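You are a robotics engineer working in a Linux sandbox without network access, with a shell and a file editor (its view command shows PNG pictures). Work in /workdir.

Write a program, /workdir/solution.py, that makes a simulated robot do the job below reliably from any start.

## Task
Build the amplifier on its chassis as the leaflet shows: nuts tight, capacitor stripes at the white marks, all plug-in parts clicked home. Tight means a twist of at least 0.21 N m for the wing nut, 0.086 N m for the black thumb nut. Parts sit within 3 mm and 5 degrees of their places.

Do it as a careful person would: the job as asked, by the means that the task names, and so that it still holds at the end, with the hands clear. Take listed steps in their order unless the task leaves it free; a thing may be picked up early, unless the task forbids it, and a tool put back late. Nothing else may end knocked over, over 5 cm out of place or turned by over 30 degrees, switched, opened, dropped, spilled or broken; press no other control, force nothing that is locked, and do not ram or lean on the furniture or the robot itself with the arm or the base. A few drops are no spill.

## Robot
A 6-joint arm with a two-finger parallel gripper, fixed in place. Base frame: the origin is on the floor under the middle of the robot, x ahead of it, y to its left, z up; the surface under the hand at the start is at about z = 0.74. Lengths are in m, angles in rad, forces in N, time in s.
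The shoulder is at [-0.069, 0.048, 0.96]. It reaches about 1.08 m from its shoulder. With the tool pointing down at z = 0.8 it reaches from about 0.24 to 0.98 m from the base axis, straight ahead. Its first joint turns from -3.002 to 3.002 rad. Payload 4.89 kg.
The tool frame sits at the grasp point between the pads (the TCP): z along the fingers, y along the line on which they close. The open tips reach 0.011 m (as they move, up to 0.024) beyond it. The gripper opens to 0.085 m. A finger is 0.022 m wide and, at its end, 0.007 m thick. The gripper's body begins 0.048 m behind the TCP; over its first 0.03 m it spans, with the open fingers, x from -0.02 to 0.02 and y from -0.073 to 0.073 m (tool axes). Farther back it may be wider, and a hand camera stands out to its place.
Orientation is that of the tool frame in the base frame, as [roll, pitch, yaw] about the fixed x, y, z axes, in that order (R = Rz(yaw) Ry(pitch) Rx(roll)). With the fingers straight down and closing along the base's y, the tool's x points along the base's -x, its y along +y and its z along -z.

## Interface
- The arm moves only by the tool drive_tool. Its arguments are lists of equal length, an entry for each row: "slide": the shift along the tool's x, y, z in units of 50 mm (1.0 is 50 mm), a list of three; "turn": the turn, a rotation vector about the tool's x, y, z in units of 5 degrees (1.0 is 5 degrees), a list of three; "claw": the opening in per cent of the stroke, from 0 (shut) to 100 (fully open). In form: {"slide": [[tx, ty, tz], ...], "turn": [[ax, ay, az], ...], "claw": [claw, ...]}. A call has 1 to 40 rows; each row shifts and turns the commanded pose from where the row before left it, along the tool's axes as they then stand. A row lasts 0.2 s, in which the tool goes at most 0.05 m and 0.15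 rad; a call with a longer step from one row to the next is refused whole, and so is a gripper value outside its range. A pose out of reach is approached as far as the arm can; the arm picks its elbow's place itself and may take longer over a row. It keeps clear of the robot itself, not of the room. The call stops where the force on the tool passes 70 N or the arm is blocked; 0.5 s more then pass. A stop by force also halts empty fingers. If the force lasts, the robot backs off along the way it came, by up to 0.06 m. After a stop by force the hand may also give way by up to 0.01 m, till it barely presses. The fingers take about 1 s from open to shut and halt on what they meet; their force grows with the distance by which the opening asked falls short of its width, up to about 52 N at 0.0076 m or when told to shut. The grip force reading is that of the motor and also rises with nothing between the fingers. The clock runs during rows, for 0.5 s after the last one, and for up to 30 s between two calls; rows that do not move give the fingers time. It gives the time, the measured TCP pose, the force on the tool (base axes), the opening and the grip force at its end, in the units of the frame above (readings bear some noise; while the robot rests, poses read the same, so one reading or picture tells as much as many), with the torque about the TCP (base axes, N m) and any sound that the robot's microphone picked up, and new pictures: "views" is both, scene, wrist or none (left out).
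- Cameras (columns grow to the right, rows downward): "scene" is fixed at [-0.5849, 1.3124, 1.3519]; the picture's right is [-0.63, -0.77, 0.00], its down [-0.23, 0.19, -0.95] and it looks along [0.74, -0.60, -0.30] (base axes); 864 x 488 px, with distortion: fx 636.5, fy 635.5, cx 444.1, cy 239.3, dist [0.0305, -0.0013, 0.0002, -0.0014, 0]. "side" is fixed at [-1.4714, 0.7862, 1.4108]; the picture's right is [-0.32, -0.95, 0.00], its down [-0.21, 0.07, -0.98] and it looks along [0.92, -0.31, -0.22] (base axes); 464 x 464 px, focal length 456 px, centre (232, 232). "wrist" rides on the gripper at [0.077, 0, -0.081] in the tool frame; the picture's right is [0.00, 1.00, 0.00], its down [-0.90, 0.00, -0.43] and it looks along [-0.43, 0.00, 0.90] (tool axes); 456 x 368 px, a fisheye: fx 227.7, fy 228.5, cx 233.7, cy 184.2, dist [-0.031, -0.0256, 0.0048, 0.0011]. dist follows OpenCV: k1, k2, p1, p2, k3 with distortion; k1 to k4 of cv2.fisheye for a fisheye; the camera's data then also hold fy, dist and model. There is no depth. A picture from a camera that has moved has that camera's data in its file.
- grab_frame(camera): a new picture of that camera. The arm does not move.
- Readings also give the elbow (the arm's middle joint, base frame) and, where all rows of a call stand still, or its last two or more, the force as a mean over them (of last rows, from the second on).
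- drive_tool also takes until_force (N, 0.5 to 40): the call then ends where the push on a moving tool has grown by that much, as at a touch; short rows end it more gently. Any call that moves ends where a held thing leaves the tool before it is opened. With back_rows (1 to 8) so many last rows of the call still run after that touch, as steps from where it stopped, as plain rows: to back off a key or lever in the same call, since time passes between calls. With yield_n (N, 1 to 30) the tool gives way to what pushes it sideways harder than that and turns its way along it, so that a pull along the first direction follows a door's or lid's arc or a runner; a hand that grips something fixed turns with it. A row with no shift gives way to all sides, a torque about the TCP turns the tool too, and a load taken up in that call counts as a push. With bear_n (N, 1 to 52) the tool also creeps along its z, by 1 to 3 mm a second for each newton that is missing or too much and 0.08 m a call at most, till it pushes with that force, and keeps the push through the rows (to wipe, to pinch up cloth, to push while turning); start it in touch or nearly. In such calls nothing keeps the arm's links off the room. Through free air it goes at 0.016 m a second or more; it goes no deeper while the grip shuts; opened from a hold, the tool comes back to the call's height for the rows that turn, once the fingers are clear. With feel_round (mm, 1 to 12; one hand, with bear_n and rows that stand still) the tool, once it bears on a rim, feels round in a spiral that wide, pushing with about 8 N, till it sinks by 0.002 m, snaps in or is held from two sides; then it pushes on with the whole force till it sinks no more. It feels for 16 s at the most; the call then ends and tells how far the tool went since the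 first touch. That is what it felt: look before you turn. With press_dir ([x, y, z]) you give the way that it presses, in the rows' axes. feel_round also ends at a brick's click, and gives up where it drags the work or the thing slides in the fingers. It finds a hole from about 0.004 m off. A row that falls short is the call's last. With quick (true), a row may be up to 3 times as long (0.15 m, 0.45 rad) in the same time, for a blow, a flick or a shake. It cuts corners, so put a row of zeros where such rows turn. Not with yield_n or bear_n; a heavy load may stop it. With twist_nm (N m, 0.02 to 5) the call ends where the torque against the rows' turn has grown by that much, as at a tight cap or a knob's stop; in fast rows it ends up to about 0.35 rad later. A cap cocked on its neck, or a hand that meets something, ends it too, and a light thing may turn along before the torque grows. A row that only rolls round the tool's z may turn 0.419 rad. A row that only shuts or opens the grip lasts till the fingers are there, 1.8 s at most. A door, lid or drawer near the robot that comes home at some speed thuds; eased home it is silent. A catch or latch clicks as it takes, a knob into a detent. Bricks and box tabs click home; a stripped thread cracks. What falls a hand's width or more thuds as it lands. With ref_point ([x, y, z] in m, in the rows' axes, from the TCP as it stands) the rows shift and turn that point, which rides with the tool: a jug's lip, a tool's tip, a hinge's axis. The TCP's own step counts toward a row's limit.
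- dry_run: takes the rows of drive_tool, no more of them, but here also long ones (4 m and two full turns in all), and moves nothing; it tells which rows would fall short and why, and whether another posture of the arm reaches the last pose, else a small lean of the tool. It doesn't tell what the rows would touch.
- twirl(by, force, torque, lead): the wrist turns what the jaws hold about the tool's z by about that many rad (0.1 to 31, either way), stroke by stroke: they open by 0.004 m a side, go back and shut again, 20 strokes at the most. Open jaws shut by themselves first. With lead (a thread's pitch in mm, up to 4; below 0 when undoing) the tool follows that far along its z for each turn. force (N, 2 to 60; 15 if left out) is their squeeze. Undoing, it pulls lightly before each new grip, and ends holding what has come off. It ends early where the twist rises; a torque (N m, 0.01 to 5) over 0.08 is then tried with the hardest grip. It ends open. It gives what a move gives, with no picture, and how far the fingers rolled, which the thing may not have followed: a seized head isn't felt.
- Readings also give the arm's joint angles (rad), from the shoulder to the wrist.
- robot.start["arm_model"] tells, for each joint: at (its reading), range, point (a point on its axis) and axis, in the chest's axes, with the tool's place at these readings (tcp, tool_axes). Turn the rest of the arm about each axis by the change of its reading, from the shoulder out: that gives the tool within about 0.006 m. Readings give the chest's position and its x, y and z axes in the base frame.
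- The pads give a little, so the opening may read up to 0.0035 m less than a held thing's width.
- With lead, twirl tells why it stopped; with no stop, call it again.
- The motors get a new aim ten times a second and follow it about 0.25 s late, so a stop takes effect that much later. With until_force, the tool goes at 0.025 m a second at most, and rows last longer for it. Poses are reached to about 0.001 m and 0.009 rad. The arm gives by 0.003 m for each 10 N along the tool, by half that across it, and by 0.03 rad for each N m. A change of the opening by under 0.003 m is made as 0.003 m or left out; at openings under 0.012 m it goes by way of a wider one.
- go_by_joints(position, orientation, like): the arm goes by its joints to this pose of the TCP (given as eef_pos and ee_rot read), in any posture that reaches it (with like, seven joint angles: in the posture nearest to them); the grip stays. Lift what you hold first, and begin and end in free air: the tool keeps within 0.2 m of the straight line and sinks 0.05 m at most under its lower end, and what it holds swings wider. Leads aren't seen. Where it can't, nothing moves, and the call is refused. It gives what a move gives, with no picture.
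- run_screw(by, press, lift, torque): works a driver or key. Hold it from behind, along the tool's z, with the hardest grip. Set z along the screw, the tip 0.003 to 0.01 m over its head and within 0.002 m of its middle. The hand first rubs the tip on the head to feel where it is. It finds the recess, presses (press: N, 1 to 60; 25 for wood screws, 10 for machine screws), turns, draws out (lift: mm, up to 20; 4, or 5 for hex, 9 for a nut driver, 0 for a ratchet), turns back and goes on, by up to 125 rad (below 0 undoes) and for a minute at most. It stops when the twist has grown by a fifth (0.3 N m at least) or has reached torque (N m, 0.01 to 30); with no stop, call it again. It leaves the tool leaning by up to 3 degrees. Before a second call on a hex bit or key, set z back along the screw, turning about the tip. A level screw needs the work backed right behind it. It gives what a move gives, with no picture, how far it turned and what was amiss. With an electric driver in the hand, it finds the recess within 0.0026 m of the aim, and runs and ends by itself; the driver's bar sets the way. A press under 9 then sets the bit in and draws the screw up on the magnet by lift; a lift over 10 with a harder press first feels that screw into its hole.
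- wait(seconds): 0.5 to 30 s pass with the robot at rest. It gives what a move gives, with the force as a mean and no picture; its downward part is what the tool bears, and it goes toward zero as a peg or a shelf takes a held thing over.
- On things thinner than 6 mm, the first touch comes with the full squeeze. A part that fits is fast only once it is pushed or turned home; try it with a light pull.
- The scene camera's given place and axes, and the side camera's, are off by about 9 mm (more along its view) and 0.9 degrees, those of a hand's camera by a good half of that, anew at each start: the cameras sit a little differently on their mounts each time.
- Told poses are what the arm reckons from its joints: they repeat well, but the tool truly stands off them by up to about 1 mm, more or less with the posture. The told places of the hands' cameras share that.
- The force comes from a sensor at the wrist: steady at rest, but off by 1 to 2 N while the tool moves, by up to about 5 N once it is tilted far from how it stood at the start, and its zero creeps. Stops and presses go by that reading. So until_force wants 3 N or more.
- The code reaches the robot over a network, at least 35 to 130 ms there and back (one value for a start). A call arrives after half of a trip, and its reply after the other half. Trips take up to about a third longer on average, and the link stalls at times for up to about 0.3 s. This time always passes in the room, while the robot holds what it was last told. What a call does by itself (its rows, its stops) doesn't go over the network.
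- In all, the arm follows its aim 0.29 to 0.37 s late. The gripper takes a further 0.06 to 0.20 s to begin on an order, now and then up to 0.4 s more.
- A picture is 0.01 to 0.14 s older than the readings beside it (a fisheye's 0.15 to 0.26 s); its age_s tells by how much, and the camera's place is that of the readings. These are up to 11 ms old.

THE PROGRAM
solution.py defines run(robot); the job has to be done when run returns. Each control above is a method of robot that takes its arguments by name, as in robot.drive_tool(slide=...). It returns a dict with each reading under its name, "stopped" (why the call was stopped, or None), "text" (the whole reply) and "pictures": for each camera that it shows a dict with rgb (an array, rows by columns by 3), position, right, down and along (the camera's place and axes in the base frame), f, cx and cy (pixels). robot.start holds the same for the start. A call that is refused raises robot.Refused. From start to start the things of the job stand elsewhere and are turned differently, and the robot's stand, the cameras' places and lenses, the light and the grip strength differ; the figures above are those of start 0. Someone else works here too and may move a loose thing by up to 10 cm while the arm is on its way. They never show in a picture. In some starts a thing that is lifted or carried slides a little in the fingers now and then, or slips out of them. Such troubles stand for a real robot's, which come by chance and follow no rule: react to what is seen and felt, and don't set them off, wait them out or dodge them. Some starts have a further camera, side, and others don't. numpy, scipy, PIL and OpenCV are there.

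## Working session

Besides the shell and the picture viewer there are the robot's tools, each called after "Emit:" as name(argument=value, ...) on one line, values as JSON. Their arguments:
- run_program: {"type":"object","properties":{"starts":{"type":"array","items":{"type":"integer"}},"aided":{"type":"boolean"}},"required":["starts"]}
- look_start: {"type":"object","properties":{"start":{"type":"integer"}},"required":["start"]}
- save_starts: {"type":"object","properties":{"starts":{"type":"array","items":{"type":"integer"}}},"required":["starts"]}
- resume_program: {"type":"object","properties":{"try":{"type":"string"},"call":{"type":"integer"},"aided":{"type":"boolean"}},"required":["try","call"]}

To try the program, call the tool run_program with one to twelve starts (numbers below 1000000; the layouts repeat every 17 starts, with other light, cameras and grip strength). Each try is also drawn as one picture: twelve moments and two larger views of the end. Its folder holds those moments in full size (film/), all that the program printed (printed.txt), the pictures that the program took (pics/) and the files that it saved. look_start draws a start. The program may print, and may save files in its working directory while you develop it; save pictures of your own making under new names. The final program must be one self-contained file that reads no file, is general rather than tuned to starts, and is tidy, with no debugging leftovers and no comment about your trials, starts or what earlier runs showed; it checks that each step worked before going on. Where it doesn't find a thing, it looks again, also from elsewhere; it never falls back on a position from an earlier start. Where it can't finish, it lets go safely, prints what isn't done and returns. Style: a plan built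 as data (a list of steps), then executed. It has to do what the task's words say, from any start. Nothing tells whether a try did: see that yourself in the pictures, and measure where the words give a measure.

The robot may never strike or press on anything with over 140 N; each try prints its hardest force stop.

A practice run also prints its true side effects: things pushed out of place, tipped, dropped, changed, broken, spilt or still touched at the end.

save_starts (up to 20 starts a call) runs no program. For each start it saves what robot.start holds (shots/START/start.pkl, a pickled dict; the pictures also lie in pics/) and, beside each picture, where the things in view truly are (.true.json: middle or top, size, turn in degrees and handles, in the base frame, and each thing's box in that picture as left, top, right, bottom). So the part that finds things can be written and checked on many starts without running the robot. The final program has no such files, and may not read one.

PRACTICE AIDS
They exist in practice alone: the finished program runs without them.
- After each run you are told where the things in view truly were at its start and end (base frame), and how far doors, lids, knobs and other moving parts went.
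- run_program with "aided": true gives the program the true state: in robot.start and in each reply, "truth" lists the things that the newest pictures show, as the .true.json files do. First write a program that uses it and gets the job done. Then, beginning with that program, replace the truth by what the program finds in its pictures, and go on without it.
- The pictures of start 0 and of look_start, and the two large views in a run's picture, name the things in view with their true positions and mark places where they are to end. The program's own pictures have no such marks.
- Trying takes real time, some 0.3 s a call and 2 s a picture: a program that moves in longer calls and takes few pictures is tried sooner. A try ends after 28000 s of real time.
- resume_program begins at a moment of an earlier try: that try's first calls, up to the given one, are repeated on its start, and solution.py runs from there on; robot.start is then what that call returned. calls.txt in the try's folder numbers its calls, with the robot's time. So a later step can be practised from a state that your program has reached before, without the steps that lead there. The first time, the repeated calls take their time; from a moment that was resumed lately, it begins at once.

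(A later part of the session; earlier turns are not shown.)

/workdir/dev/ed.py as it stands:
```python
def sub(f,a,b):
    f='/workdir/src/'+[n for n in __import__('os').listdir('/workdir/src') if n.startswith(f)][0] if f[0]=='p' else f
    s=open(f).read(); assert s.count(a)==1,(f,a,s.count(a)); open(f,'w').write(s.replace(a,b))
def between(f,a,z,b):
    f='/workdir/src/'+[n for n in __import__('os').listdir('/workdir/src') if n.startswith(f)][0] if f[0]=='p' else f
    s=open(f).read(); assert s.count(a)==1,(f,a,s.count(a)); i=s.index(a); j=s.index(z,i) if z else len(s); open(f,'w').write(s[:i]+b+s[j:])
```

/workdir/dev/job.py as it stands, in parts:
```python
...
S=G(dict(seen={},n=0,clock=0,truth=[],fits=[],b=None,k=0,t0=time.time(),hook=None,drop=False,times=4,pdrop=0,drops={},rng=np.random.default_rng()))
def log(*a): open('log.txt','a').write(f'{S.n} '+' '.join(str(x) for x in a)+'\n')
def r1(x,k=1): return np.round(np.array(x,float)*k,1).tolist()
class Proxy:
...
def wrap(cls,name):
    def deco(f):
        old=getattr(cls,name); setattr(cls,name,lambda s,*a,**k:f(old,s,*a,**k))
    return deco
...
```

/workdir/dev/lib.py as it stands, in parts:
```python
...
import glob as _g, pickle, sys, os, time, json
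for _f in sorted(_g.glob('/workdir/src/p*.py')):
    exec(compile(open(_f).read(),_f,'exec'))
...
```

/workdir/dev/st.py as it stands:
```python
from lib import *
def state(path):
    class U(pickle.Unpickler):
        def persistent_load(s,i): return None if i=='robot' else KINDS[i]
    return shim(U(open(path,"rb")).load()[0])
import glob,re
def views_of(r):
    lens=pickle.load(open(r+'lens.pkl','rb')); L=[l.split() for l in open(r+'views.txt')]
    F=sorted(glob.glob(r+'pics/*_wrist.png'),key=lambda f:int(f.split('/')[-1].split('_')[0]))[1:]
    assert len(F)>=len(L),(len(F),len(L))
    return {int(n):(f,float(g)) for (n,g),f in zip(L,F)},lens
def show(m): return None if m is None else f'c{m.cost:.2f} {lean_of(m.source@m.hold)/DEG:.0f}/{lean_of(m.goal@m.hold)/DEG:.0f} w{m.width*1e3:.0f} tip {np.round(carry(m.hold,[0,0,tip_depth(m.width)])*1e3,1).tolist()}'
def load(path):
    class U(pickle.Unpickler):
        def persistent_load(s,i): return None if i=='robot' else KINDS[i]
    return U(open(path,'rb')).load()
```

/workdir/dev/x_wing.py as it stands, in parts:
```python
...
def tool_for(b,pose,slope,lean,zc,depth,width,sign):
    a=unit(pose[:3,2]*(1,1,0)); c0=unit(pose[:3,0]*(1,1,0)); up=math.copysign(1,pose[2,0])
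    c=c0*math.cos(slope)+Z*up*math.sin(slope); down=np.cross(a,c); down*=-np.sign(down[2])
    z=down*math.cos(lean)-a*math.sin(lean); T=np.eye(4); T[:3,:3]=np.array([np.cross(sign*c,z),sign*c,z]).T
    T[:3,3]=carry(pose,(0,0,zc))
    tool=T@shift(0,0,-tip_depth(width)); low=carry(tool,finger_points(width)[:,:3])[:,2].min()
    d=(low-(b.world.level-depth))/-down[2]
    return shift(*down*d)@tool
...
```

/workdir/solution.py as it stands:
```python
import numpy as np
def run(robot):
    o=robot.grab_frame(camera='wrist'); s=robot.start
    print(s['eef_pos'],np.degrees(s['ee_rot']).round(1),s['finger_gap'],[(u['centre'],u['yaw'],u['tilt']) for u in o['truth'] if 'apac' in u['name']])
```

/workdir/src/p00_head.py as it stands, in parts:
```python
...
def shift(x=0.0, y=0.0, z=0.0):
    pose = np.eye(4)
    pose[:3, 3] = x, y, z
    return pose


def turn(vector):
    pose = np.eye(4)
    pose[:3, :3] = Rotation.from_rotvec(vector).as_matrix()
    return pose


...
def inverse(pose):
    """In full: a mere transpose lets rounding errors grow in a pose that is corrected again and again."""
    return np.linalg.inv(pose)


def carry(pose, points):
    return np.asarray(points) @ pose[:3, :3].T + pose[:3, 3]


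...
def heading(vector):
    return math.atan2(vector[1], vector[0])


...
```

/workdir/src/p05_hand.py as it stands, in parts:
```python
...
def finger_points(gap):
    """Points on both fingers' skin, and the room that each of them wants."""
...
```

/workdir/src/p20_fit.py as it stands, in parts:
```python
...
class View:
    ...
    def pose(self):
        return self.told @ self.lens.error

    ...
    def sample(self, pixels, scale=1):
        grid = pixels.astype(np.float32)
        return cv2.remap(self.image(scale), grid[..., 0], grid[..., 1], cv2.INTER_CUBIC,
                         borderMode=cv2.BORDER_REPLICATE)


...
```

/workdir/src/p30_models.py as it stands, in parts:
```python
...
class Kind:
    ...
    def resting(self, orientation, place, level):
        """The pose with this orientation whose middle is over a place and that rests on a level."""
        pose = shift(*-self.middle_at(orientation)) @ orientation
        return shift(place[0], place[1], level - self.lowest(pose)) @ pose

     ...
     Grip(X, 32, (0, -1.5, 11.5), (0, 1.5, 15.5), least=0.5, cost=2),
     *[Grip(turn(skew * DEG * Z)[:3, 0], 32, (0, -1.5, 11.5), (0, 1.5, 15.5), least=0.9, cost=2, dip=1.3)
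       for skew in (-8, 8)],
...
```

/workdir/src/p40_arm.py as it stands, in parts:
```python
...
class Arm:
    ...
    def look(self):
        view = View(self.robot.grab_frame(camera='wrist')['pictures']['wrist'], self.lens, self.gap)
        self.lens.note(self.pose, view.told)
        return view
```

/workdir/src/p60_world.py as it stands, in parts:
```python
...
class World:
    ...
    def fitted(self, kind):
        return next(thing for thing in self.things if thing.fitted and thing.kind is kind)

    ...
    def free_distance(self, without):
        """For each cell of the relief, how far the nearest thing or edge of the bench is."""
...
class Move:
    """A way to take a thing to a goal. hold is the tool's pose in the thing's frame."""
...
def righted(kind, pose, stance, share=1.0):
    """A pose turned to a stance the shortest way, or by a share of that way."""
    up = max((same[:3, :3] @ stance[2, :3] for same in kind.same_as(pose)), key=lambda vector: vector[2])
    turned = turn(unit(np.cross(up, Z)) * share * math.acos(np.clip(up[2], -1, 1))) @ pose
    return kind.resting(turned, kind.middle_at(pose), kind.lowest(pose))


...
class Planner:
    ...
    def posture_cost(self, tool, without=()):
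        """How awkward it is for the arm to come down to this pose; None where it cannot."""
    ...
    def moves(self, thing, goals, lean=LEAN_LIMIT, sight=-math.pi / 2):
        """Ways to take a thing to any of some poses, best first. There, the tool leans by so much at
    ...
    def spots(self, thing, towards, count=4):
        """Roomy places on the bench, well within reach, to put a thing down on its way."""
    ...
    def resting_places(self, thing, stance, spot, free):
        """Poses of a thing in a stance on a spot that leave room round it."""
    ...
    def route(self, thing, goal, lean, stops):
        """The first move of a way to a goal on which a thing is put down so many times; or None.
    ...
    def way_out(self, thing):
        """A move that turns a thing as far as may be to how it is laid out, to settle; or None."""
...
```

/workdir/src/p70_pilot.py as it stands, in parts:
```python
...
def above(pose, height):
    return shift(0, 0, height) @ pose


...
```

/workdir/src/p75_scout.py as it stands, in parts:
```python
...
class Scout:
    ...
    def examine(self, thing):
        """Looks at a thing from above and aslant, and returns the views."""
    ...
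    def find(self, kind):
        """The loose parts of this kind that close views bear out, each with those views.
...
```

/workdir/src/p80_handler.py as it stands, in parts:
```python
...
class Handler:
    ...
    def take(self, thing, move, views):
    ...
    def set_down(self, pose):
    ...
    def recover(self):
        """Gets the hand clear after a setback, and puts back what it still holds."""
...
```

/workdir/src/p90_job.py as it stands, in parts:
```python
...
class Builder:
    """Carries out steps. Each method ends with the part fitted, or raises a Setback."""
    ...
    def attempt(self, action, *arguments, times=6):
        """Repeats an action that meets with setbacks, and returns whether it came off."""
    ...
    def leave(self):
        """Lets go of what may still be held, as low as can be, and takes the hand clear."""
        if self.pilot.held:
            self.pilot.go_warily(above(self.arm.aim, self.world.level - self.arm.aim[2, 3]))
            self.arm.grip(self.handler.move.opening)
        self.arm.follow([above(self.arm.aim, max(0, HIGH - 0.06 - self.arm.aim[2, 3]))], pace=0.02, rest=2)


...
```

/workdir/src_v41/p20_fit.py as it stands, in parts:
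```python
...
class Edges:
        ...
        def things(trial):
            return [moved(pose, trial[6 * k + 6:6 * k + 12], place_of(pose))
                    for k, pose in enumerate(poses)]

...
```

```bash
cd /workdir; for d in $(grep -l x_wing runs/*/solution.py); do d=$(dirname $d); echo == $d; tail -3 $d/solution.py | cut -c1-400; cat $d/printed.txt | cut -c1-100; done; for s in 137 144; do sed -n 3,12p runs/066_start$s/printed.txt; done; sed -n 200,420p runs/066_start137/calls.txt | awk '{printf "%s", ($4=="grab_frame"?" G" $1 " ":($4=="go_by_joints"?" J ":"."))}'; echo; grep -h -A2 "tip \[-\?0.5, -\?3.[0-9], " runs/*/log.txt | cut -c1-150 | head -60
```

```text
== runs/049_start84
import x_wing
def run(robot):
    x_wing.run(robot,'/workdir/runs/048_start84/st0584.pkl',[(8,0,12,.7,.01,None),(16,0,12,.7,.01,None),(0,0,12,.7,.003,None),(8,15,5,.7,.01,None),(8,45,5,.7,.01,None),(12,0,12,.7,.003,None),(16,45,5,.7,.003,None),(8,15,10,.7,.003,None),(8,0,12,-.5,.003,None),(8,0,14,.7,.003,60),(8,0,14,.7,.003,68),(12,0,14,.7,.003,60),(12,0,14,.7,.003,60)])
8/0/0.7/0.01/None OK 0.0319
16/0/0.7/0.01/None the arm stopped: stopped in ro
0/0/0.7/0.003/None OK 0.0312
8/15/0.7/0.01/None OK 0.0319
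8/45/0.7/0.01/None the arm stopped: stopped in ro
12/0/0.7/0.003/None OK 0.0315
16/45/0.7/0.003/None the fingers did not close on t
8/15/0.7/0.003/None the fingers did not close on t
8/0/-0.5/0.003/None the fingers did not close on t
8/0/0.7/0.003/60 OK 0.0319
upright
8/0/0.7/0.003/68 OK 0.0315
upright
12/0/0.7/0.003/60 OK 0.0319
upright
odd [-0.    0.83 -0.56]
Done: clamp disc on the transformer.
Setback: the arm stopped: stopped in row 40: the held thing left the tool; the commanded pose is now the measured one.
Setback: the wing nut does not come up in the fingers.
Setback: the wing nut does not come up in the fingers.
Setback: the wing nut does not come up in the fingers.
Setback: the wing nut does not come up in the fingers.
Done: wing nut.
Done: main board on the studs.
Done: back thumb nut.
Done: front thumb nut.
Done: clamp disc on the transformer.
Setback: the arm stopped: stopped in row 4: the held thing left the tool; the commanded pose is now the measured one.
Setback: the wing nut does not come up in the fingers.
Setback: the wing nut does not come up in the fingers.
Setback: the wing nut does not come up in the fingers.
Done: wing nut.
Done: main board on the studs.
Done: back thumb nut.
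Done: front thumb nut.
Done: back fuse.
 G200 . G202 . G204 . G206 . G208 . G210 . G212 . G214 .......... G225 . G227 . G229 . G231 . G233 . G235 . G237 . G239 . G241 .................... G262 . G264 . G266 . G268 .................... G289 . G291 . G293 . G295 ........ G304 . G306 . G308 . G310 ........ G319 . G321 . G323 . G325 . G327 . G329 . G331 . G333 . G335 ........ G344 . G346 . G348 . G350 . G352 . G354 . G356 . G358 . G360 ........ G369 . G371 . G373 . G375 . G377 . G379 . G381 . G383 . G385 . G387 . G389 . G391 ..................... G413 . G415 . G417 . G419 .
590  take cost 0.02 lean 8/8 w32 tip [0.5, -3.5, 12.0]
599    hover [0.1, -0.0, -0.0] 0.27 last 0.13 gap 0.0319 F [0.6, -0.4, -1.2]
608   sink -1.0:0 -1.8:0 -3.1:0 -4.1:0 -5.1:0 -5.2:3 F [0.5, -0.7, 1.8]
--
782  take cost 0.22 lean 8/60 w32 tip [0.5, -3.5, 14.0]
792    hover [-0.0, 0.1, -0.0] 0.21 last 0.31 gap 0.0319 F [0.8, 0.0, -0.5]
801   sink -1.4:0 -2.4:0 -3.7:0 -4.5:0 -4.6:3 F [2.0, 0.7, 1.1]
--
838  take cost 0.46 lean 8/68 w32 tip [0.5, -3.5, 14.0]
847    hover [-0.2, 0.0, -0.0] 0.21 last 0.31 gap 0.0315 F [0.9, -0.5, -1.0]
857   sink -1.1:0 -2.2:0 -3.0:0 -4.1:0 -5.0:1 -5.0:3 F [2.2, 1.1, 1.8]
--
239  take cost 1.88 lean 8/60 w32 tip [-0.5, 3.5, 13.5]
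245   stop: stopped in row 1: the held thing left the tool; the commande [-0.5, -0.8, 2.3] 0.0223
247 !! Setback: the wing nut does not come up in the fingers.
--
281  take cost 1.90 lean 8/60 w32 tip [-0.5, 3.5, 13.5]
290    hover [-0.2, 0.0, -0.0] 0.30 last 0.36 gap 0.0319 F [-0.3, 0.7, -0.3]
299   sink -1.0:0 -2.0:0 -3.0:0 -4.1:0 -4.8:1 -4.9:7 F [-1.5, -5.1, 6.4]
--
219  take cost 2.14 lean 8/60 w32 tip [0.5, 3.5, 13.5]
225   stop: stopped in row 1: the held thing left the tool; the commande [-0.4, -0.7, 2.0] 0.0212
227 !! Setback: the wing nut does not come up in the fingers.
--
318  take cost 2.03 lean 8/60 w32 tip [0.5, 3.5, 13.5]
327    hover [0.1, -0.1, -0.0] 0.25 last 0.41 gap 0.032 F [-0.3, -1.5, -0.3]
337   sink -1.2:-0 -2.2:-0 -3.1:-0 -4.4:-0 -5.2:-0 -5.9:1 -5.9:5 F [-0.2, -5.6, 3.5]
--
252  take cost 2.15 lean 8/60 w32 tip [0.5, -3.5, 13.5]
261    hover [0.4, -0.1, -0.0] 0.21 last 0.31 gap 0.0313 F [-0.1, 0.0, -0.1]
269   sink -1.0:0 -2.1:0 -3.0:0 -3.7:1 -4.0:2 F [1.4, -1.4, 0.3]
```

```bash
cd /workdir; cat > dev/x_wing2.py <<'E'
from job import *
from x_wing import tool_for
def seed(b,t):
    v=b.arm.look(); u=[u for u in S.truth if u['name']=='wing nut']
    if u: t.pose=shift(*(np.array(u[0]['centre'])-t.middle)*(1,1,0))@t.pose
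def run(robot,trials,limit=1100):
    S.b=b=Builder(Proxy(robot),PLAN); b.attempt(b.scout.take_stock,times=2); H=b.handler; out=[]; S.left=3
    t,V=next(b.scout.find(WING_NUT)); t.handled=True; trials=list(trials); builtins.print('level',r1(b.world.level-.74,1e3))
    while trials and time.time()-S.t0<limit:
        slope,depth,squeeze=trials[0]; real=False
        try:
            b.scout.fall=None; b.world.snags=[]; seed(b,t); t.fell=False; t.merit=None; V=b.scout.examine(t)
            if abs(t.pose[2,2])>.3 or abs(t.pose[2,0])<.15 or b.world.relief.at(b.world.free_distance([t]),t.middle)<.045:
                spot,free=next(b.planner.spots(t,t.middle)); WING_NUT.squeeze=.006
                st=turn(75*DEG*X) if t.pose[2,2]>.8 else WING_NUT.stances[0]
                m=b.planner.moves(t,[above(p,.002) for p in b.planner.resting_places(t,st,spot,free)])[0]; H.take(t,m,V); H.set_down(m.goal); out.append('-'); continue
            WING_NUT.squeeze=squeeze*MM; opts=[]; trials.pop(0); real=True
            for sign in (1,-1):
                tool=tool_for(b,t.pose,slope*DEG,0,13.5*MM,depth*MM,.032,sign); c=b.planner.posture_cost(tool,[t])
                if c is not None: opts.append((c,inverse(t.pose)@tool))
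            c,hold=min(opts,key=lambda o:o[0]); log('TRIAL',slope,depth,squeeze); P=t.pose
            grip=b.arm.grip; F=[]
            def grip_(g): F.append(b.arm.force[2]); grip(g); F.append(b.arm.force[2])
            b.arm.grip=grip_
            try: H.take(t,Move(c,hold,.032,.039,P,P),V)
            finally: del b.arm.grip
            gap=b.arm.gap; b.pilot.go([b.arm.aim@turn(.5*Y),b.arm.aim],rest=15); g2=b.arm.gap
            H.set_down(P); out.append(f'{slope}/{depth}/{squeeze} F{r1(F[:2])} OK {gap} {g2}')
        except Setback as e:
            out.append(f'{slope}/{depth}/{squeeze} F{r1(F[:2])} '+str(e)[12:30] if real else '-x'); H.recover()
            if t not in b.world.things: b.world.things.append(t)
        except Exception: out.append(traceback.format_exc()[-400:]); break
    open('res.txt','w').write('\n'.join(out)+'\n')
E
cat > solution.py <<'E'
import sys; sys.path.insert(0,'/workdir/dev')
import x_wing2, random, lib
lib.print=lambda *a:None
def run(robot):
    T=[(s,d,q) for s in (0,4,8) for d in (.7,2.5) for q in (4,10)]
    x_wing2.run(robot,random.sample(T,12)+random.sample(T,12))
E
```

```text
(no output)
```

Emit:
run_program(starts=[137,144], aided=true)

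```text
start 137: the program ran to its end; ended at 1325 s after 639 calls; force stops 0; side effects: none; picture: runs/072_start137/film.png
truly, at the start (base frame, m): rubber pad middle [0.301, 0.594, 0.762], turned -54.0 degrees; ring transformer middle [0.352, 0.395, 0.755], turned -1.0 degrees; clamp disc middle [0.371, 0.645, 0.762], turned -54.0 degrees; green main board middle [0.985, 0.293, 0.753], turned 98.0 degrees; wing nut middle [0.439, 0.622, 0.746], turned 25.0 degrees; black thumb nut middle [0.286, 0.523, 0.748], turned -171.0 degrees; black thumb nut middle [0.188, 0.499, 0.748], turned -159.0 degrees; yellow fuse cover middle [0.556, 0.229, 0.749], turned 11.0 degrees; blue relay middle [0.371, 0.539, 0.746], turned 98.0 degrees; striped capacitor middle [0.768, 0.152, 0.752], turned 40.0 degrees; striped capacitor middle [0.784, 0.216, 0.752], turned -96.0 degrees; red amplifier card middle [0.727, 0.266, 0.747], turned 141.0 degrees; red amplifier card middle [0.477, 0.274, 0.747], turned 97.0 degrees; blue control board middle [0.612, -0.007, 0.755], turned -30.0 degrees; grey ribbed knob middle [0.896, 0.117, 0.748], turned 97.0 degrees; grey ribbed knob middle [0.868, 0.087, 0.748], turned 3.0 degrees
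truly, at the end (base frame, m): rubber pad middle [0.301, 0.594, 0.762], turned -54.0 degrees; ring transformer middle [0.352, 0.395, 0.755], turned -1.0 degrees; clamp disc middle [0.371, 0.645, 0.762], turned -54.0 degrees; green main board middle [0.985, 0.293, 0.753], turned 98.0 degrees; wing nut middle [0.456, 0.626, 0.746], turned 31.0 degrees; black thumb nut middle [0.286, 0.523, 0.748], turned -171.0 degrees; black thumb nut middle [0.188, 0.499, 0.748], turned -159.0 degrees; yellow fuse cover middle [0.556, 0.229, 0.749], turned 11.0 degrees; blue relay middle [0.371, 0.539, 0.746], turned 98.0 degrees; striped capacitor middle [0.768, 0.152, 0.752], turned 40.0 degrees; striped capacitor middle [0.784, 0.216, 0.752], turned -96.0 degrees; red amplifier card middle [0.727, 0.266, 0.747], turned 141.0 degrees; red amplifier card middle [0.477, 0.274, 0.747], turned 97.0 degrees; blue control board middle [0.612, -0.007, 0.755], turned -30.0 degrees; grey ribbed knob middle [0.896, 0.117, 0.748], turned 97.0 degrees; grey ribbed knob middle [0.868, 0.087, 0.748], turned 3.0 degrees
level 0.4

start 144: the program ran to its end; ended at 1432 s after 705 calls; force stops 1, the hardest at 70 N; side effects: none; picture: runs/072_start144/film.png
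truly, at the start (base frame, m): rubber pad middle [0.313, 0.695, 0.762], turned -38.0 degrees; ring transformer middle [0.1, 0.587, 0.755], turned -149.0 degrees; clamp disc middle [0.366, 0.763, 0.762], turned -38.0 degrees; green main board middle [0.908, 0.396, 0.753], turned 29.0 degrees; wing nut middle [0.448, 0.712, 0.746], turned -170.0 degrees; black thumb nut middle [0.29, 0.569, 0.748], turned -86.0 degrees; black thumb nut middle [0.179, 0.646, 0.748], turned 42.0 degrees; white ceramic fuse middle [0.605, 0.132, 0.753], turned -76.0 degrees; yellow fuse cover middle [0.796, 0.129, 0.749], turned -62.0 degrees; blue relay middle [0.137, 0.706, 0.746], turned -141.0 degrees; striped capacitor middle [0.705, 0.199, 0.752], turned -68.0 degrees; striped capacitor middle [0.781, 0.286, 0.752], turned -112.0 degrees; red amplifier card middle [0.467, 0.348, 0.747], turned 28.0 degrees; red amplifier card middle [0.681, 0.24, 0.753], turned -30.0 degrees; blue control board middle [0.719, 0.443, 0.755], turned -46.0 degrees; grey ribbed knob middle [0.498, 0.214, 0.748], turned -112.0 degrees
truly, at the end (base frame, m): rubber pad middle [0.313, 0.695, 0.762], turned -38.0 degrees; ring transformer middle [0.1, 0.587, 0.755], turned -149.0 degrees; clamp disc middle [0.366, 0.763, 0.762], turned -38.0 degrees; green main board middle [0.908, 0.396, 0.753], turned 29.0 degrees; wing nut middle [0.226, 0.638, 0.746], turned -123.0 degrees; black thumb nut middle [0.29, 0.569, 0.748], turned -86.0 degrees; black thumb nut middle [0.179, 0.646, 0.748], turned 42.0 degrees; yellow fuse cover middle [0.796, 0.129, 0.749], turned -62.0 degrees; blue relay middle [0.137, 0.706, 0.746], turned -141.0 degrees; striped capacitor middle [0.705, 0.199, 0.752], turned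 -68.0 degrees; striped capacitor middle [0.781, 0.286, 0.752], turned -112.0 degrees; red amplifier card middle [0.467, 0.348, 0.747], turned 28.0 degrees; red amplifier card middle [0.681, 0.24, 0.753], turned -30.0 degrees; blue control board middle [0.719, 0.443, 0.755], turned -46.0 degrees; grey ribbed knob middle [0.498, 0.214, 0.748], turned -112.0 degrees; grey ribbed knob middle [0.432, 0.179, 0.748], turned 0.0 degrees
level 0.3
```

```bash
cd /workdir; for f in runs/072*/res.txt; do echo $f; sort $f; done
```

```text
runs/072_start137/res.txt

      ~~~~~~~~~~~~~~~~~~~~~~~~~~~~~~~~~~~~~~~~~~~~~~~~~~~~~~~~~~~~~~~~~~~~~~~~~~~~~~~~~~~~^^^
    m=b.planner.moves(t,[above(p,.002) for p in b.planner.resting_places(t,st,spot,free)])[0]; H.take(t,m,V); H.set_down(m.goal); out.append('-'); continue
  File "/workdir/dev/x_wing2.py", line 16, in run
-
-
0/0.7/10 F[-0.0, 1.9] OK 0.0313 0.0313
0/0.7/10 F[-0.5, 0.5] ped: stopped in ro
0/0.7/4 F[0.1, 1.6] OK 0.0313 0.0313
0/2.5/10 F[3.3, 5.2] OK 0.0313 0.0313
0/2.5/4 F[2.6, 4.7] OK 0.0313 0.0313
0/2.5/4 F[2.9, 4.2] OK 0.0313 0.0313
4/0.7/10 F[-0.4, 2.9]  does not come up 
4/0.7/10 F[-0.5, -0.2] OK 0.0317 0.0317
4/0.7/4 F[-0.1, 0.3] OK 0.0317 0.0317
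4/0.7/4 F[-0.1, 1.3] OK 0.0317 0.0317
4/2.5/10 F[2.3, 3.6] OK 0.0317 0.0317
4/2.5/4 F[0.6, 2.1] OK 0.0317 0.0317
4/2.5/4 F[1.3, 2.1] OK 0.0317 0.0317
8/0.7/10 F[-0.5, 0.1] OK 0.032 0.032
8/0.7/10 F[0.6, 1.0] OK 0.032 0.032
8/0.7/4 F[0.6, 1.4] OK 0.032 0.032
8/2.5/10 F[1.5, 2.8] OK 0.032 0.032
8/2.5/10 F[1.7, 3.1] OK 0.032 0.032
8/2.5/4 F[2.6, 2.7] OK 0.032 0.032
IndexError: list index out of range
Traceback (most recent call last):
runs/072_start144/res.txt
-
0/0.7/10 F[0.3, 2.1] OK 0.0312 0.0312
0/0.7/10 F[0.5, 0.8] OK 0.0312 0.0312
0/0.7/4 F[0.2, 0.4] OK 0.0312 0.0312
0/0.7/4 F[0.2, 1.9] OK 0.0316 0.0316
0/2.5/10 F[3.1, 4.8] OK 0.0312 0.0312
0/2.5/10 F[3.8, 5.2] OK 0.0312 0.0312
0/2.5/4 F[2.6, 5.1] OK 0.0312 0.0312
0/2.5/4 F[3.5, 5.0] OK 0.0312 0.0312
4/0.7/10 F[-0.2, 1.7] OK 0.0208 0.0208
4/0.7/10 F[0.4, 2.0] OK 0.0312 0.0312
4/0.7/4 F[0.2, 0.3] OK 0.0316 0.0316
4/0.7/4 F[0.4, 0.7] ped: stopped in ro
4/2.5/10 F[0.2, 2.2] OK 0.0316 0.0316
4/2.5/10 F[1.1, 2.0] OK 0.0316 0.0316
4/2.5/4 F[0.3, 1.9] OK 0.0316 0.0316
4/2.5/4 F[1.9, 3.6] OK 0.0316 0.0316
8/0.7/10 F[0.1, 2.9]  does not come up 
8/0.7/10 F[0.2, 2.1]  does not come up 
8/0.7/4 F[0.0, 0.2] OK 0.032 0.032
8/0.7/4 F[0.1, 2.9]  does not come up 
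8/2.5/10 F[1.5, 3.6] OK 0.032 0.032
8/2.5/10 F[2.3, 3.7] OK 0.0316 0.0316
8/2.5/4 F[1.3, 3.3] OK 0.032 0.032
8/2.5/4 F[1.6, 3.2] OK 0.032 0.032
```

```bash
cd /workdir; grep -n -B7 -A6 "stop:.*force\|passed" runs/072_start144/log.txt | cut -c1-220
```

```text
72-433 TRIAL 0 2.5 10
73-433  take cost 0.02 lean 0/0 w32 tip [2.4, -8.3, 13.5]
74-442    hover [0.1, 0.0, -0.0] 0.20 last 0.07 gap 0.0312 F [-0.2, -0.9, -0.5]
75-451   sink -0.9:-0 -2.0:-0 -3.1:-0 -3.7:1 -3.7:3 F [-0.2, -1.1, 3.2]
76-461  examine wing nut->wing nut merit 0.79 at [-289.4, -86.6, 6.1] moved [0.5, -0.3, -1.0] z [-0.3, 1.0, -0.0]  | true wing nut d[0.5, -0.3, 0.3] tilt 90
77-461 TRIAL 8 0.7 10
78-461  take cost 0.02 lean 8/8 w32 tip [0.5, -3.5, 13.5]
79:467   stop: stopped in row 1: the force on the tool passed its limit at  [-0.7, -2.0, 5.3] 0.0212
80-477  examine wing nut->wing nut merit 0.78 at [-288.5, -89.7, 6.1] moved [-0.2, -0.1, 0.0] z [-0.3, 1.0, 0.0]  | true wing nut d[-0.2, -0.1, 0.3] tilt 90
81-477 TRIAL 0 0.7 10
82-477  take cost 0.02 lean 0/0 w32 tip [1.9, -6.5, 13.5]
83-486    hover [-0.2, -0.2, -0.0] 0.17 last 0.16 gap 0.0312 F [-0.3, -0.7, -0.2]
84-496   sink -1.0:0 -2.0:-0 -3.1:-0 -3.6:-0 -3.9:2 -3.9:5 F [-0.6, -1.7, 4.9]
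85-506  examine wing nut->wing nut merit 0.77 at [-288.5, -89.5, 6.1] moved [0.0, -0.0, -0.8] z [-0.3, 1.0, 0.0]  | true wing nut d[0.0, -0.0, 0.3] tilt 90
```

```bash
cd /workdir/dev; python - <<'E'
from ed import *
sub('p30','''32, (0, -1.5, 11.5), (0, 1.5, 15.5), least=0.9, cost=2, dip=1.3)''','''32, (0, -3.5, 11.5), (0, 3.5, 15.5), least=0.9, cost=2, dip=3.5)''')
sub('p90','times=6','times=10')
E
cat > t_w3.py <<'E'
from st import *
rng=np.random.default_rng(int(sys.argv[1]))
for r in sys.argv[2:]:
    F=sorted(glob.glob(f'/workdir/runs/{r}/st*.pkl')); f=next(f for f in F if load(f)[3]==3); b=state(f)
    t=next(t for t in b.world.things if t.kind is WING_NUT); goal=above(b.scout.chassis.pose@PLAN[3].seat,.005); free=b.world.free_distance([t])
    for k in range(4):
        while True:
            p=carry(b.scout.chassis.pose,(rng.uniform(-.33,-.05),rng.uniform(-.18,.18),0))
            if b.world.relief.at(free,p)>.02: break
        t.pose=WING_NUT.resting(turn(rng.uniform(0,6.3)*Z)@WING_NUT.stances[k%2],p,b.world.level); t0=time.time()
        for stops in (1,2,0):
            m=b.planner.route(t,goal,.02,stops)
            if m: break
        if not m: m=b.planner.way_out(t); stops=None
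        low=[round((carry(P@m.hold,finger_points(m.width)[:,:3])[:,2].min()-b.world.level)*1e3,1) for P in (m.source,m.goal)] if m else None
        print(r,round(float(b.world.relief.at(free,p))*1e3),stops,show(m),low,m and m.goal[2,:3].round(2),round(time.time()-t0),flush=True)
E
(timeout 400 python t_w3.py 1 050_start103 050_start100 050_start97 > /tmp/a &  timeout 400 python t_w3.py 2 050_start101 050_start105 050_start95 > /tmp/b; wait); cat /tmp/a /tmp/b
```

```text
050_start103 25 2 c1.17 1/1 w16 tip [-1.2, 4.4, 8.0] [np.float64(1.4), np.float64(1.4)] [ 0.28 -0.96  0.  ] 2
050_start103 64 1 c1.96 8/60 w32 tip [0.8, 5.4, 13.5] [np.float64(-2.6), np.float64(0.8)] [ 0.   -0.5   0.87] 1
050_start103 93 1 c2.64 31/45 w32 tip [0.1, -0.5, 6.3] [np.float64(-3.1), np.float64(-1.1)] [-0.    0.26  0.97] 2
050_start103 52 1 c2.70 31/45 w32 tip [0.1, 0.5, 6.3] [np.float64(-3.1), np.float64(-1.1)] [ 0.   -0.26  0.97] 2
050_start100 21 1 c2.65 31/45 w32 tip [0.1, -0.5, 6.3] [np.float64(-3.1), np.float64(-1.1)] [-0.    0.26  0.97] 2
050_start100 38 1 c2.64 31/45 w32 tip [0.1, 0.5, 6.3] [np.float64(-3.1), np.float64(-1.1)] [ 0.   -0.26  0.97] 2
050_start100 65 1 c2.68 31/45 w32 tip [0.1, -0.5, 6.3] [np.float64(-3.1), np.float64(-1.1)] [-0.    0.26  0.97] 2
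050_start100 85 1 c2.69 31/45 w32 tip [-0.1, -0.5, 6.3] [np.float64(-3.1), np.float64(-1.1)] [-0.    0.26  0.97] 2
050_start97 73 1 c2.68 31/45 w32 tip [0.1, -0.5, 6.3] [np.float64(-3.1), np.float64(-1.1)] [-0.    0.26  0.97] 2
050_start97 57 1 c2.71 31/45 w32 tip [-0.1, -0.5, 6.3] [np.float64(-3.1), np.float64(-1.1)] [-0.    0.26  0.97] 1
050_start97 27 1 c2.00 8/60 w32 tip [0.8, -5.4, 13.5] [np.float64(-2.6), np.float64(0.8)] [-0.    0.5   0.87] 1
050_start97 45 1 c2.90 31/45 w32 tip [-0.1, -0.5, 6.3] [np.float64(-3.1), np.float64(-1.1)] [-0.    0.26  0.97] 1
050_start101 45 1 c2.63 31/45 w32 tip [0.1, -0.5, 6.3] [np.float64(-3.1), np.float64(-1.1)] [-0.    0.26  0.97] 2
050_start101 35 2 c1.60 16/16 w16 tip [0.0, -2.5, 8.0] [np.float64(0.7), np.float64(0.7)] [-0.28  0.96  0.  ] 3
050_start101 44 1 c2.66 31/45 w32 tip [0.1, -0.5, 6.3] [np.float64(-3.1), np.float64(-1.1)] [-0.    0.26  0.97] 2
050_start101 39 1 c2.64 31/45 w32 tip [-0.1, -0.5, 6.3] [np.float64(-3.1), np.float64(-1.1)] [-0.    0.26  0.97] 1
050_start105 56 1 c2.71 31/45 w32 tip [-0.1, 0.5, 6.3] [np.float64(-3.1), np.float64(-1.1)] [ 0.   -0.26  0.97] 2
050_start105 30 1 c2.76 31/45 w32 tip [-0.1, -0.5, 6.3] [np.float64(-3.1), np.float64(-1.1)] [0.   0.26 0.97] 1
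050_start105 40 1 c2.78 31/45 w32 tip [-0.1, 0.5, 6.3] [np.float64(-3.1), np.float64(-1.1)] [ 0.   -0.26  0.97] 2
050_start105 44 1 c2.64 31/45 w32 tip [-0.1, -0.5, 6.3] [np.float64(-3.1), np.float64(-1.1)] [-0.    0.26  0.97] 2
050_start95 36 1 c2.96 8/60 w32 tip [0.6, -4.4, 13.5] [np.float64(-1.6), np.float64(1.3)] [-0.    0.5   0.87] 0
050_start95 55 1 c2.68 31/45 w32 tip [0.1, 0.5, 6.3] [np.float64(-3.1), np.float64(-1.1)] [ 0.   -0.26  0.97] 2
050_start95 31 1 c2.06 8/60 w32 tip [-0.8, 5.4, 9.5] [np.float64(-2.6), np.float64(-2.6)] [ 0.   -0.5   0.87] 2
050_start95 41 1 c2.38 17/45 w32 tip [-0.4, -3.1, 6.4] [np.float64(-3.1), np.float64(-2.4)] [-0.    0.5   0.87] 0
```

```bash
cd /workdir/dev; python - <<'E'
from ed import *
sub('p30','''32, (0, -3.5, 11.5), (0, 3.5, 15.5), least=0.9, cost=2, dip=3.5)''','''32, (0, -3.5, 8.5), (0, 3.5, 18.5), least=0.95, cost=2, dip=3.8)''')
E
(timeout 400 python t_w3.py 1 050_start103 050_start100 050_start97 > /tmp/a &  timeout 400 python t_w3.py 2 050_start101 050_start105 050_start95 > /tmp/b; wait); cat /tmp/a /tmp/b | sed 's/np.float64//g'
cat > t_c3.py <<'E'
from st import *
rng=np.random.default_rng(1)
for r in sys.argv[1:]:
    F=sorted(glob.glob(f'{r}/st*.pkl'))
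    for f in F:
        L=load(f)
        if L[3] not in (11,12): continue
        b=state(f); step=PLAN[L[3]]; out=[]
        try: t=next(t for t in b.world.things if t.kind is CAPACITOR and not t.fitted); goal=b.world.fitted(BOARD).pose@step.seat
        except StopIteration: continue
        t0=time.time()
        for stops in (0,1,2):
            m=b.planner.route(t,goal,.02,stops)
            if m: break
        if m and stops==1: t.pose=righted(CAPACITOR,m.goal,UPRIGHT); m2=b.planner.route(t,goal,.02,0)
        else: m2=m
        print(r[-12:],L[3],stops,show(m),'|',show(m2),m2 and round(heading(m2.hold[:3,0])/DEG),round(time.time()-t0),flush=True)
E
(timeout 250 python t_c3.py ../runs/050_* > /tmp/a &  timeout 250 python t_c3.py ../runs/045_* > /tmp/b; wait); cat /tmp/a /tmp/b
```

```text
050_start103 25 2 c1.17 1/1 w16 tip [-1.2, 4.4, 8.0] [(1.4), (1.4)] [ 0.28 -0.96  0.  ] 1
050_start103 64 1 c1.94 8/60 w32 tip [0.8, 5.4, 13.5] [(-2.6), (0.8)] [ 0.   -0.5   0.87] 0
050_start103 93 1 c1.86 8/60 w32 tip [0.8, -5.4, 13.5] [(-2.6), (0.8)] [-0.    0.5   0.87] 0
050_start103 52 1 c1.94 8/60 w32 tip [0.8, 5.4, 13.5] [(-2.6), (0.8)] [ 0.   -0.5   0.87] 0
050_start100 21 1 c1.86 8/60 w32 tip [0.8, -5.4, 13.5] [(-2.6), (0.8)] [-0.    0.5   0.87] 0
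050_start100 38 1 c1.85 8/60 w32 tip [0.8, 5.4, 13.5] [(-2.6), (0.8)] [ 0.   -0.5   0.87] 0
050_start100 65 1 c1.88 8/60 w32 tip [0.8, -5.4, 13.5] [(-2.6), (0.8)] [-0.    0.5   0.87] 0
050_start100 85 1 c1.90 8/60 w32 tip [0.8, 5.4, 13.5] [(-2.6), (0.8)] [ 0.   -0.5   0.87] 0
050_start97 73 1 c1.88 8/60 w32 tip [0.8, -5.4, 13.5] [(-2.6), (0.8)] [-0.    0.5   0.87] 0
050_start97 57 1 c1.95 8/60 w32 tip [0.8, 5.4, 13.5] [(-2.6), (0.8)] [ 0.   -0.5   0.87] 0
050_start97 27 1 c1.99 8/60 w32 tip [0.8, -5.4, 13.5] [(-2.6), (0.8)] [-0.    0.5   0.87] 0
050_start97 45 1 c1.95 8/60 w32 tip [0.8, 5.4, 13.5] [(-2.6), (0.8)] [ 0.   -0.5   0.87] 0
050_start101 45 1 c1.85 8/60 w32 tip [0.8, -5.4, 13.5] [(-2.6), (0.8)] [-0.    0.5   0.87] 0
050_start101 35 2 c1.60 16/16 w16 tip [0.0, -2.5, 8.0] [(0.7), (0.7)] [-0.28  0.96  0.  ] 1
050_start101 44 1 c1.87 8/60 w32 tip [-0.8, 5.4, 13.5] [(-2.6), (0.8)] [ 0.   -0.5   0.87] 0
050_start101 39 1 c1.98 8/60 w32 tip [0.8, 5.4, 13.5] [(-2.6), (0.8)] [ 0.   -0.5   0.87] 0
050_start105 56 1 c1.95 8/60 w32 tip [0.8, -5.4, 13.5] [(-2.6), (0.8)] [-0.    0.5   0.87] 0
050_start105 30 1 c1.89 8/60 w32 tip [0.8, 5.4, 13.5] [(-2.6), (0.8)] [ 0.   -0.5   0.87] 0
050_start105 40 1 c1.93 8/60 w32 tip [-0.8, 5.4, 13.5] [(-2.6), (0.8)] [ 0.   -0.5   0.87] 0
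050_start105 44 1 c1.88 8/60 w32 tip [0.8, 5.4, 13.5] [(-2.6), (0.8)] [ 0.   -0.5   0.87] 0
050_start95 36 2 c1.17 1/1 w16 tip [1.2, -4.4, 8.0] [(1.4), (1.4)] [-0.28  0.96  0.  ] 1
050_start95 55 1 c2.05 8/60 w32 tip [0.8, 5.4, 13.5] [(-2.6), (0.8)] [ 0.   -0.5   0.87] 0
050_start95 31 1 c2.03 8/60 w32 tip [0.8, -5.4, 9.5] [(-2.6), (-2.6)] [-0.    0.5   0.87] 0
050_start95 41 2 c1.61 16/16 w16 tip [-0.0, -2.5, 8.0] [(0.7), (0.7)] [-0.28  0.96  0.  ] 1
050_start100 11 2 c-0.59 15/15 w24 tip [-6.6, 0.0, 26.8] | c-0.59 15/15 w24 tip [-6.6, 0.0, 26.8] 0 12
050_start100 12 1 c-0.34 30/60 w24 tip [-5.6, 0.0, 21.7] | c-0.77 0/0 w24 tip [0.0, 0.0, 10.0] 15 10
050_start101 11 1 c-0.37 60/30 w24 tip [-1.3, 0.0, 18.8] | c-0.84 0/0 w24 tip [0.0, 0.0, 10.0] -30 13
050_start101 12 1 c-0.37 60/30 w24 tip [-1.3, 0.0, 18.8] | c-0.83 0/0 w24 tip [0.0, 0.0, 10.0] -30 13
050_start102 11 1 c-0.42 30/60 w24 tip [-5.6, 0.0, 21.7] | c-0.80 0/0 w24 tip [0.0, 0.0, 10.0] 0 12
050_start102 12 1 c-0.41 30/60 w24 tip [-5.6, 0.0, 21.7] | c-0.79 0/0 w24 tip [0.0, 0.0, 10.0] -30 14
050_start103 11 1 c-0.36 30/60 w24 tip [-5.6, 0.0, 21.7] | c-0.80 0/0 w24 tip [0.0, 0.0, 10.0] -30 11
050_start103 12 1 c-0.37 30/60 w24 tip [-5.6, 0.0, 21.7] | c-0.80 0/0 w24 tip [0.0, 0.0, 10.0] -30 13
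050_start104 11 0 c-0.84 0/0 w24 tip [0.0, 0.0, 10.0] | c-0.84 0/0 w24 tip [0.0, 0.0, 10.0] -30 4
050_start104 12 1 c-0.37 30/60 w24 tip [-5.6, 0.0, 21.7] | c-0.77 0/0 w24 tip [0.0, 0.0, 10.0] -30 13
050_start105 11 1 c-0.39 30/60 w24 tip [-5.6, 0.0, 21.7] | c-0.75 0/0 w24 tip [0.0, 0.0, 10.0] 15 13
050_start105 12 1 c-0.27 30/60 w24 tip [-5.6, 0.0, 21.7] | c-0.81 0/0 w24 tip [0.0, 0.0, 10.0] -30 11
/050_start94 11 1 c-0.36 30/60 w24 tip [-5.6, -0.0, 21.7] | c-0.80 0/0 w24 tip [0.0, 0.0, 10.0] 0 12
/050_start94 12 2 c-0.60 15/15 w24 tip [-6.6, 0.0, 23.2] | c-0.60 15/15 w24 tip [-6.6, 0.0, 23.2] 0 15
/050_start95 11 1 c0.80 33/60 w24 tip [0.4, -0.1, 25.2] | c-0.80 0/0 w24 tip [0.0, 0.0, 10.0] 0 10
/050_start95 12 1 c-0.39 30/60 w24 tip [-5.6, 0.0, 21.7] | c-0.77 0/0 w24 tip [0.0, 0.0, 10.0] 15 17
/050_start96 11 1 c-0.42 30/60 w24 tip [-5.6, 0.0, 21.7] | c-0.78 0/0 w24 tip [0.0, 0.0, 10.0] -30 13
/050_start96 11 2 c-0.60 15/15 w24 tip [-6.6, 0.0, 23.2] | c-0.60 15/15 w24 tip [-6.6, 0.0, 23.2] 0 13
/050_start96 12 2 c-0.60 15/15 w24 tip [-6.6, 0.0, 23.2] | c-0.60 15/15 w24 tip [-6.6, 0.0, 23.2] 0 13
/050_start97 11 1 c-0.43 30/60 w24 tip [-5.6, 0.0, 21.7] | c-0.76 0/0 w24 tip [0.0, 0.0, 10.0] -30 13
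```

```bash
cd /workdir/dev; sed 's#/workdir/src/#/workdir/src_v52/#' lib.py > /tmp/lib.py; cp st.py t_c3.py /tmp/; (cd /tmp; timeout 200 python t_c3.py /workdir/runs/050_start100 /workdir/runs/050_start94 > /tmp/a &  timeout 200 python t_c3.py /workdir/runs/050_start96 > /tmp/b; wait); cat /tmp/a /tmp/b; rm /tmp/lib.py /tmp/st.py /tmp/t_c3.py
```

```text
050_start100 11 2 c-0.59 15/15 w24 tip [-6.6, 0.0, 26.8] | c-0.59 15/15 w24 tip [-6.6, 0.0, 26.8] 0 28
050_start100 12 1 c-0.34 30/60 w24 tip [-5.6, 0.0, 21.7] | c-0.84 0/0 w24 tip [0.0, 0.0, 10.0] -165 26
/050_start94 11 1 c-0.36 30/60 w24 tip [-5.6, -0.0, 21.7] | c-0.82 0/0 w24 tip [0.0, 0.0, 10.0] 180 30
/050_start94 12 2 c-0.60 15/15 w24 tip [-6.6, 0.0, 23.2] | c-0.60 15/15 w24 tip [-6.6, 0.0, 23.2] 0 18
/050_start96 11 1 c-0.42 30/60 w24 tip [-5.6, 0.0, 21.7] | c-0.85 0/0 w24 tip [0.0, 0.0, 10.0] -135 38
/050_start96 11 2 c-0.60 15/15 w24 tip [-6.6, 0.0, 23.2] | c-0.60 15/15 w24 tip [-6.6, 0.0, 23.2] 0 30
/050_start96 12 2 c-0.60 15/15 w24 tip [-6.6, 0.0, 23.2] | c-0.60 15/15 w24 tip [-6.6, 0.0, 23.2] 0 24
```

```bash
cd /workdir; cat > solution.py <<'E'
import sys; sys.path.insert(0,'/workdir/dev')
import job; from job import *
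@wrap(Handler,'close_on')
def _(old,s,t,tool):
    if t.kind is CAPACITOR and t.pose[2,2]>.9:
        a=S.rng.choice([-1,1])*S.rng.uniform(6,16); log('   INJECT',round(a,1)); tool=tool@turn(a*DEG*Z); s.pilot.go([above(tool,HOVER)],rest=1)
    return old(s,t,tool)
def run(robot):
    S.b=b=Builder(Proxy(robot),PLAN); b.attempt(b.scout.take_stock,times=2)
    for i in (0,1,2,3,4,11,12):
        S.pdrop=float(i==3); b.attempt(b.do,PLAN[i])
    b.leave()
E
```

```text
(no output)
```

Emit:
run_program(starts=[137,144], aided=true)

```text
start 137: the program ran to its end; ended at 1755 s after 720 calls; force stops 0; side effects: none; picture: runs/073_start137/film.png
truly, at the start (base frame, m): rubber pad middle [0.301, 0.594, 0.762], turned -54.0 degrees; ring transformer middle [0.352, 0.395, 0.755], turned -1.0 degrees; clamp disc middle [0.371, 0.645, 0.762], turned -54.0 degrees; green main board middle [0.985, 0.293, 0.753], turned 98.0 degrees; wing nut middle [0.439, 0.622, 0.746], turned 25.0 degrees; black thumb nut middle [0.286, 0.523, 0.748], turned -171.0 degrees; black thumb nut middle [0.188, 0.499, 0.748], turned -159.0 degrees; yellow fuse cover middle [0.556, 0.229, 0.749], turned 11.0 degrees; blue relay middle [0.371, 0.539, 0.746], turned 98.0 degrees; striped capacitor middle [0.768, 0.152, 0.752], turned 40.0 degrees; striped capacitor middle [0.784, 0.216, 0.752], turned -96.0 degrees; red amplifier card middle [0.727, 0.266, 0.747], turned 141.0 degrees; red amplifier card middle [0.477, 0.274, 0.747], turned 97.0 degrees; blue control board middle [0.612, -0.007, 0.755], turned -30.0 degrees; grey ribbed knob middle [0.896, 0.117, 0.748], turned 97.0 degrees; grey ribbed knob middle [0.868, 0.087, 0.748], turned 3.0 degrees
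truly, at the end (base frame, m): rubber pad middle [0.475, 0.5, 0.75], turned -115.0 degrees; ring transformer middle [0.474, 0.499, 0.767], turned 12.0 degrees; clamp disc middle [0.475, 0.501, 0.784], turned -56.0 degrees; green main board middle [0.591, 0.383, 0.773], turned -45.0 degrees; wing nut middle [0.474, 0.5, 0.794], turned -106.0 degrees; black thumb nut middle [0.286, 0.523, 0.748], turned -171.0 degrees; black thumb nut middle [0.188, 0.499, 0.748], turned -159.0 degrees; white ceramic fuse middle [0.726, 0.066, 0.753], turned -48.0 degrees; white ceramic fuse middle [0.75, 0.087, 0.753], turned -48.0 degrees; yellow fuse cover middle [0.556, 0.229, 0.749], turned 11.0 degrees; blue relay middle [0.371, 0.539, 0.746], turned 98.0 degrees; striped capacitor middle [0.552, 0.365, 0.782], turned -40.0 degrees; striped capacitor middle [0.608, 0.422, 0.782], turned -43.0 degrees; red amplifier card middle [0.727, 0.266, 0.747], turned 141.0 degrees; red amplifier card middle [0.477, 0.274, 0.747], turned 97.0 degrees; blue control board middle [0.612, -0.007, 0.755], turned -30.0 degrees
200 the arm stopped: TEST DROP: the held thing left the tool.
334 the wing nut does not come up in the fingers.
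349 the wing nut does not come up in the fingers.

start 144: the program ran to its end; ended at 1094 s after 519 calls; force stops 0; side effects: none; picture: runs/073_start144/film.png
truly, at the start (base frame, m): rubber pad middle [0.313, 0.695, 0.762], turned -38.0 degrees; ring transformer middle [0.1, 0.587, 0.755], turned -149.0 degrees; clamp disc middle [0.366, 0.763, 0.762], turned -38.0 degrees; green main board middle [0.908, 0.396, 0.753], turned 29.0 degrees; wing nut middle [0.448, 0.712, 0.746], turned -170.0 degrees; black thumb nut middle [0.29, 0.569, 0.748], turned -86.0 degrees; black thumb nut middle [0.179, 0.646, 0.748], turned 42.0 degrees; white ceramic fuse middle [0.605, 0.132, 0.753], turned -76.0 degrees; yellow fuse cover middle [0.796, 0.129, 0.749], turned -62.0 degrees; blue relay middle [0.137, 0.706, 0.746], turned -141.0 degrees; striped capacitor middle [0.705, 0.199, 0.752], turned -68.0 degrees; striped capacitor middle [0.781, 0.286, 0.752], turned -112.0 degrees; red amplifier card middle [0.467, 0.348, 0.747], turned 28.0 degrees; red amplifier card middle [0.681, 0.24, 0.753], turned -30.0 degrees; blue control board middle [0.719, 0.443, 0.755], turned -46.0 degrees; grey ribbed knob middle [0.498, 0.214, 0.748], turned -112.0 degrees
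truly, at the end (base frame, m): rubber pad middle [0.404, 0.57, 0.75], turned -11.0 degrees; ring transformer middle [0.403, 0.571, 0.767], turned -179.0 degrees; clamp disc middle [0.403, 0.57, 0.784], turned -53.0 degrees; green main board middle [0.52, 0.455, 0.773], turned -45.0 degrees; wing nut middle [0.403, 0.57, 0.794], turned 97.0 degrees; black thumb nut middle [0.29, 0.569, 0.748], turned -86.0 degrees; black thumb nut middle [0.179, 0.646, 0.748], turned 42.0 degrees; white ceramic fuse middle [0.605, 0.132, 0.753], turned -76.0 degrees; white ceramic fuse middle [0.636, 0.139, 0.753], turned -76.0 degrees; yellow fuse cover middle [0.796, 0.129, 0.749], turned -62.0 degrees; blue relay middle [0.137, 0.706, 0.746], turned -141.0 degrees; striped capacitor middle [0.538, 0.493, 0.782], turned -44.0 degrees; striped capacitor middle [0.481, 0.437, 0.782], turned -46.0 degrees; red amplifier card middle [0.467, 0.348, 0.747], turned 28.0 degrees; red amplifier card middle [0.681, 0.24, 0.753], turned -30.0 degrees; blue control board middle [0.719, 0.443, 0.755], turned -46.0 degrees
200 the arm stopped: TEST DROP: the held thing left the tool.
```

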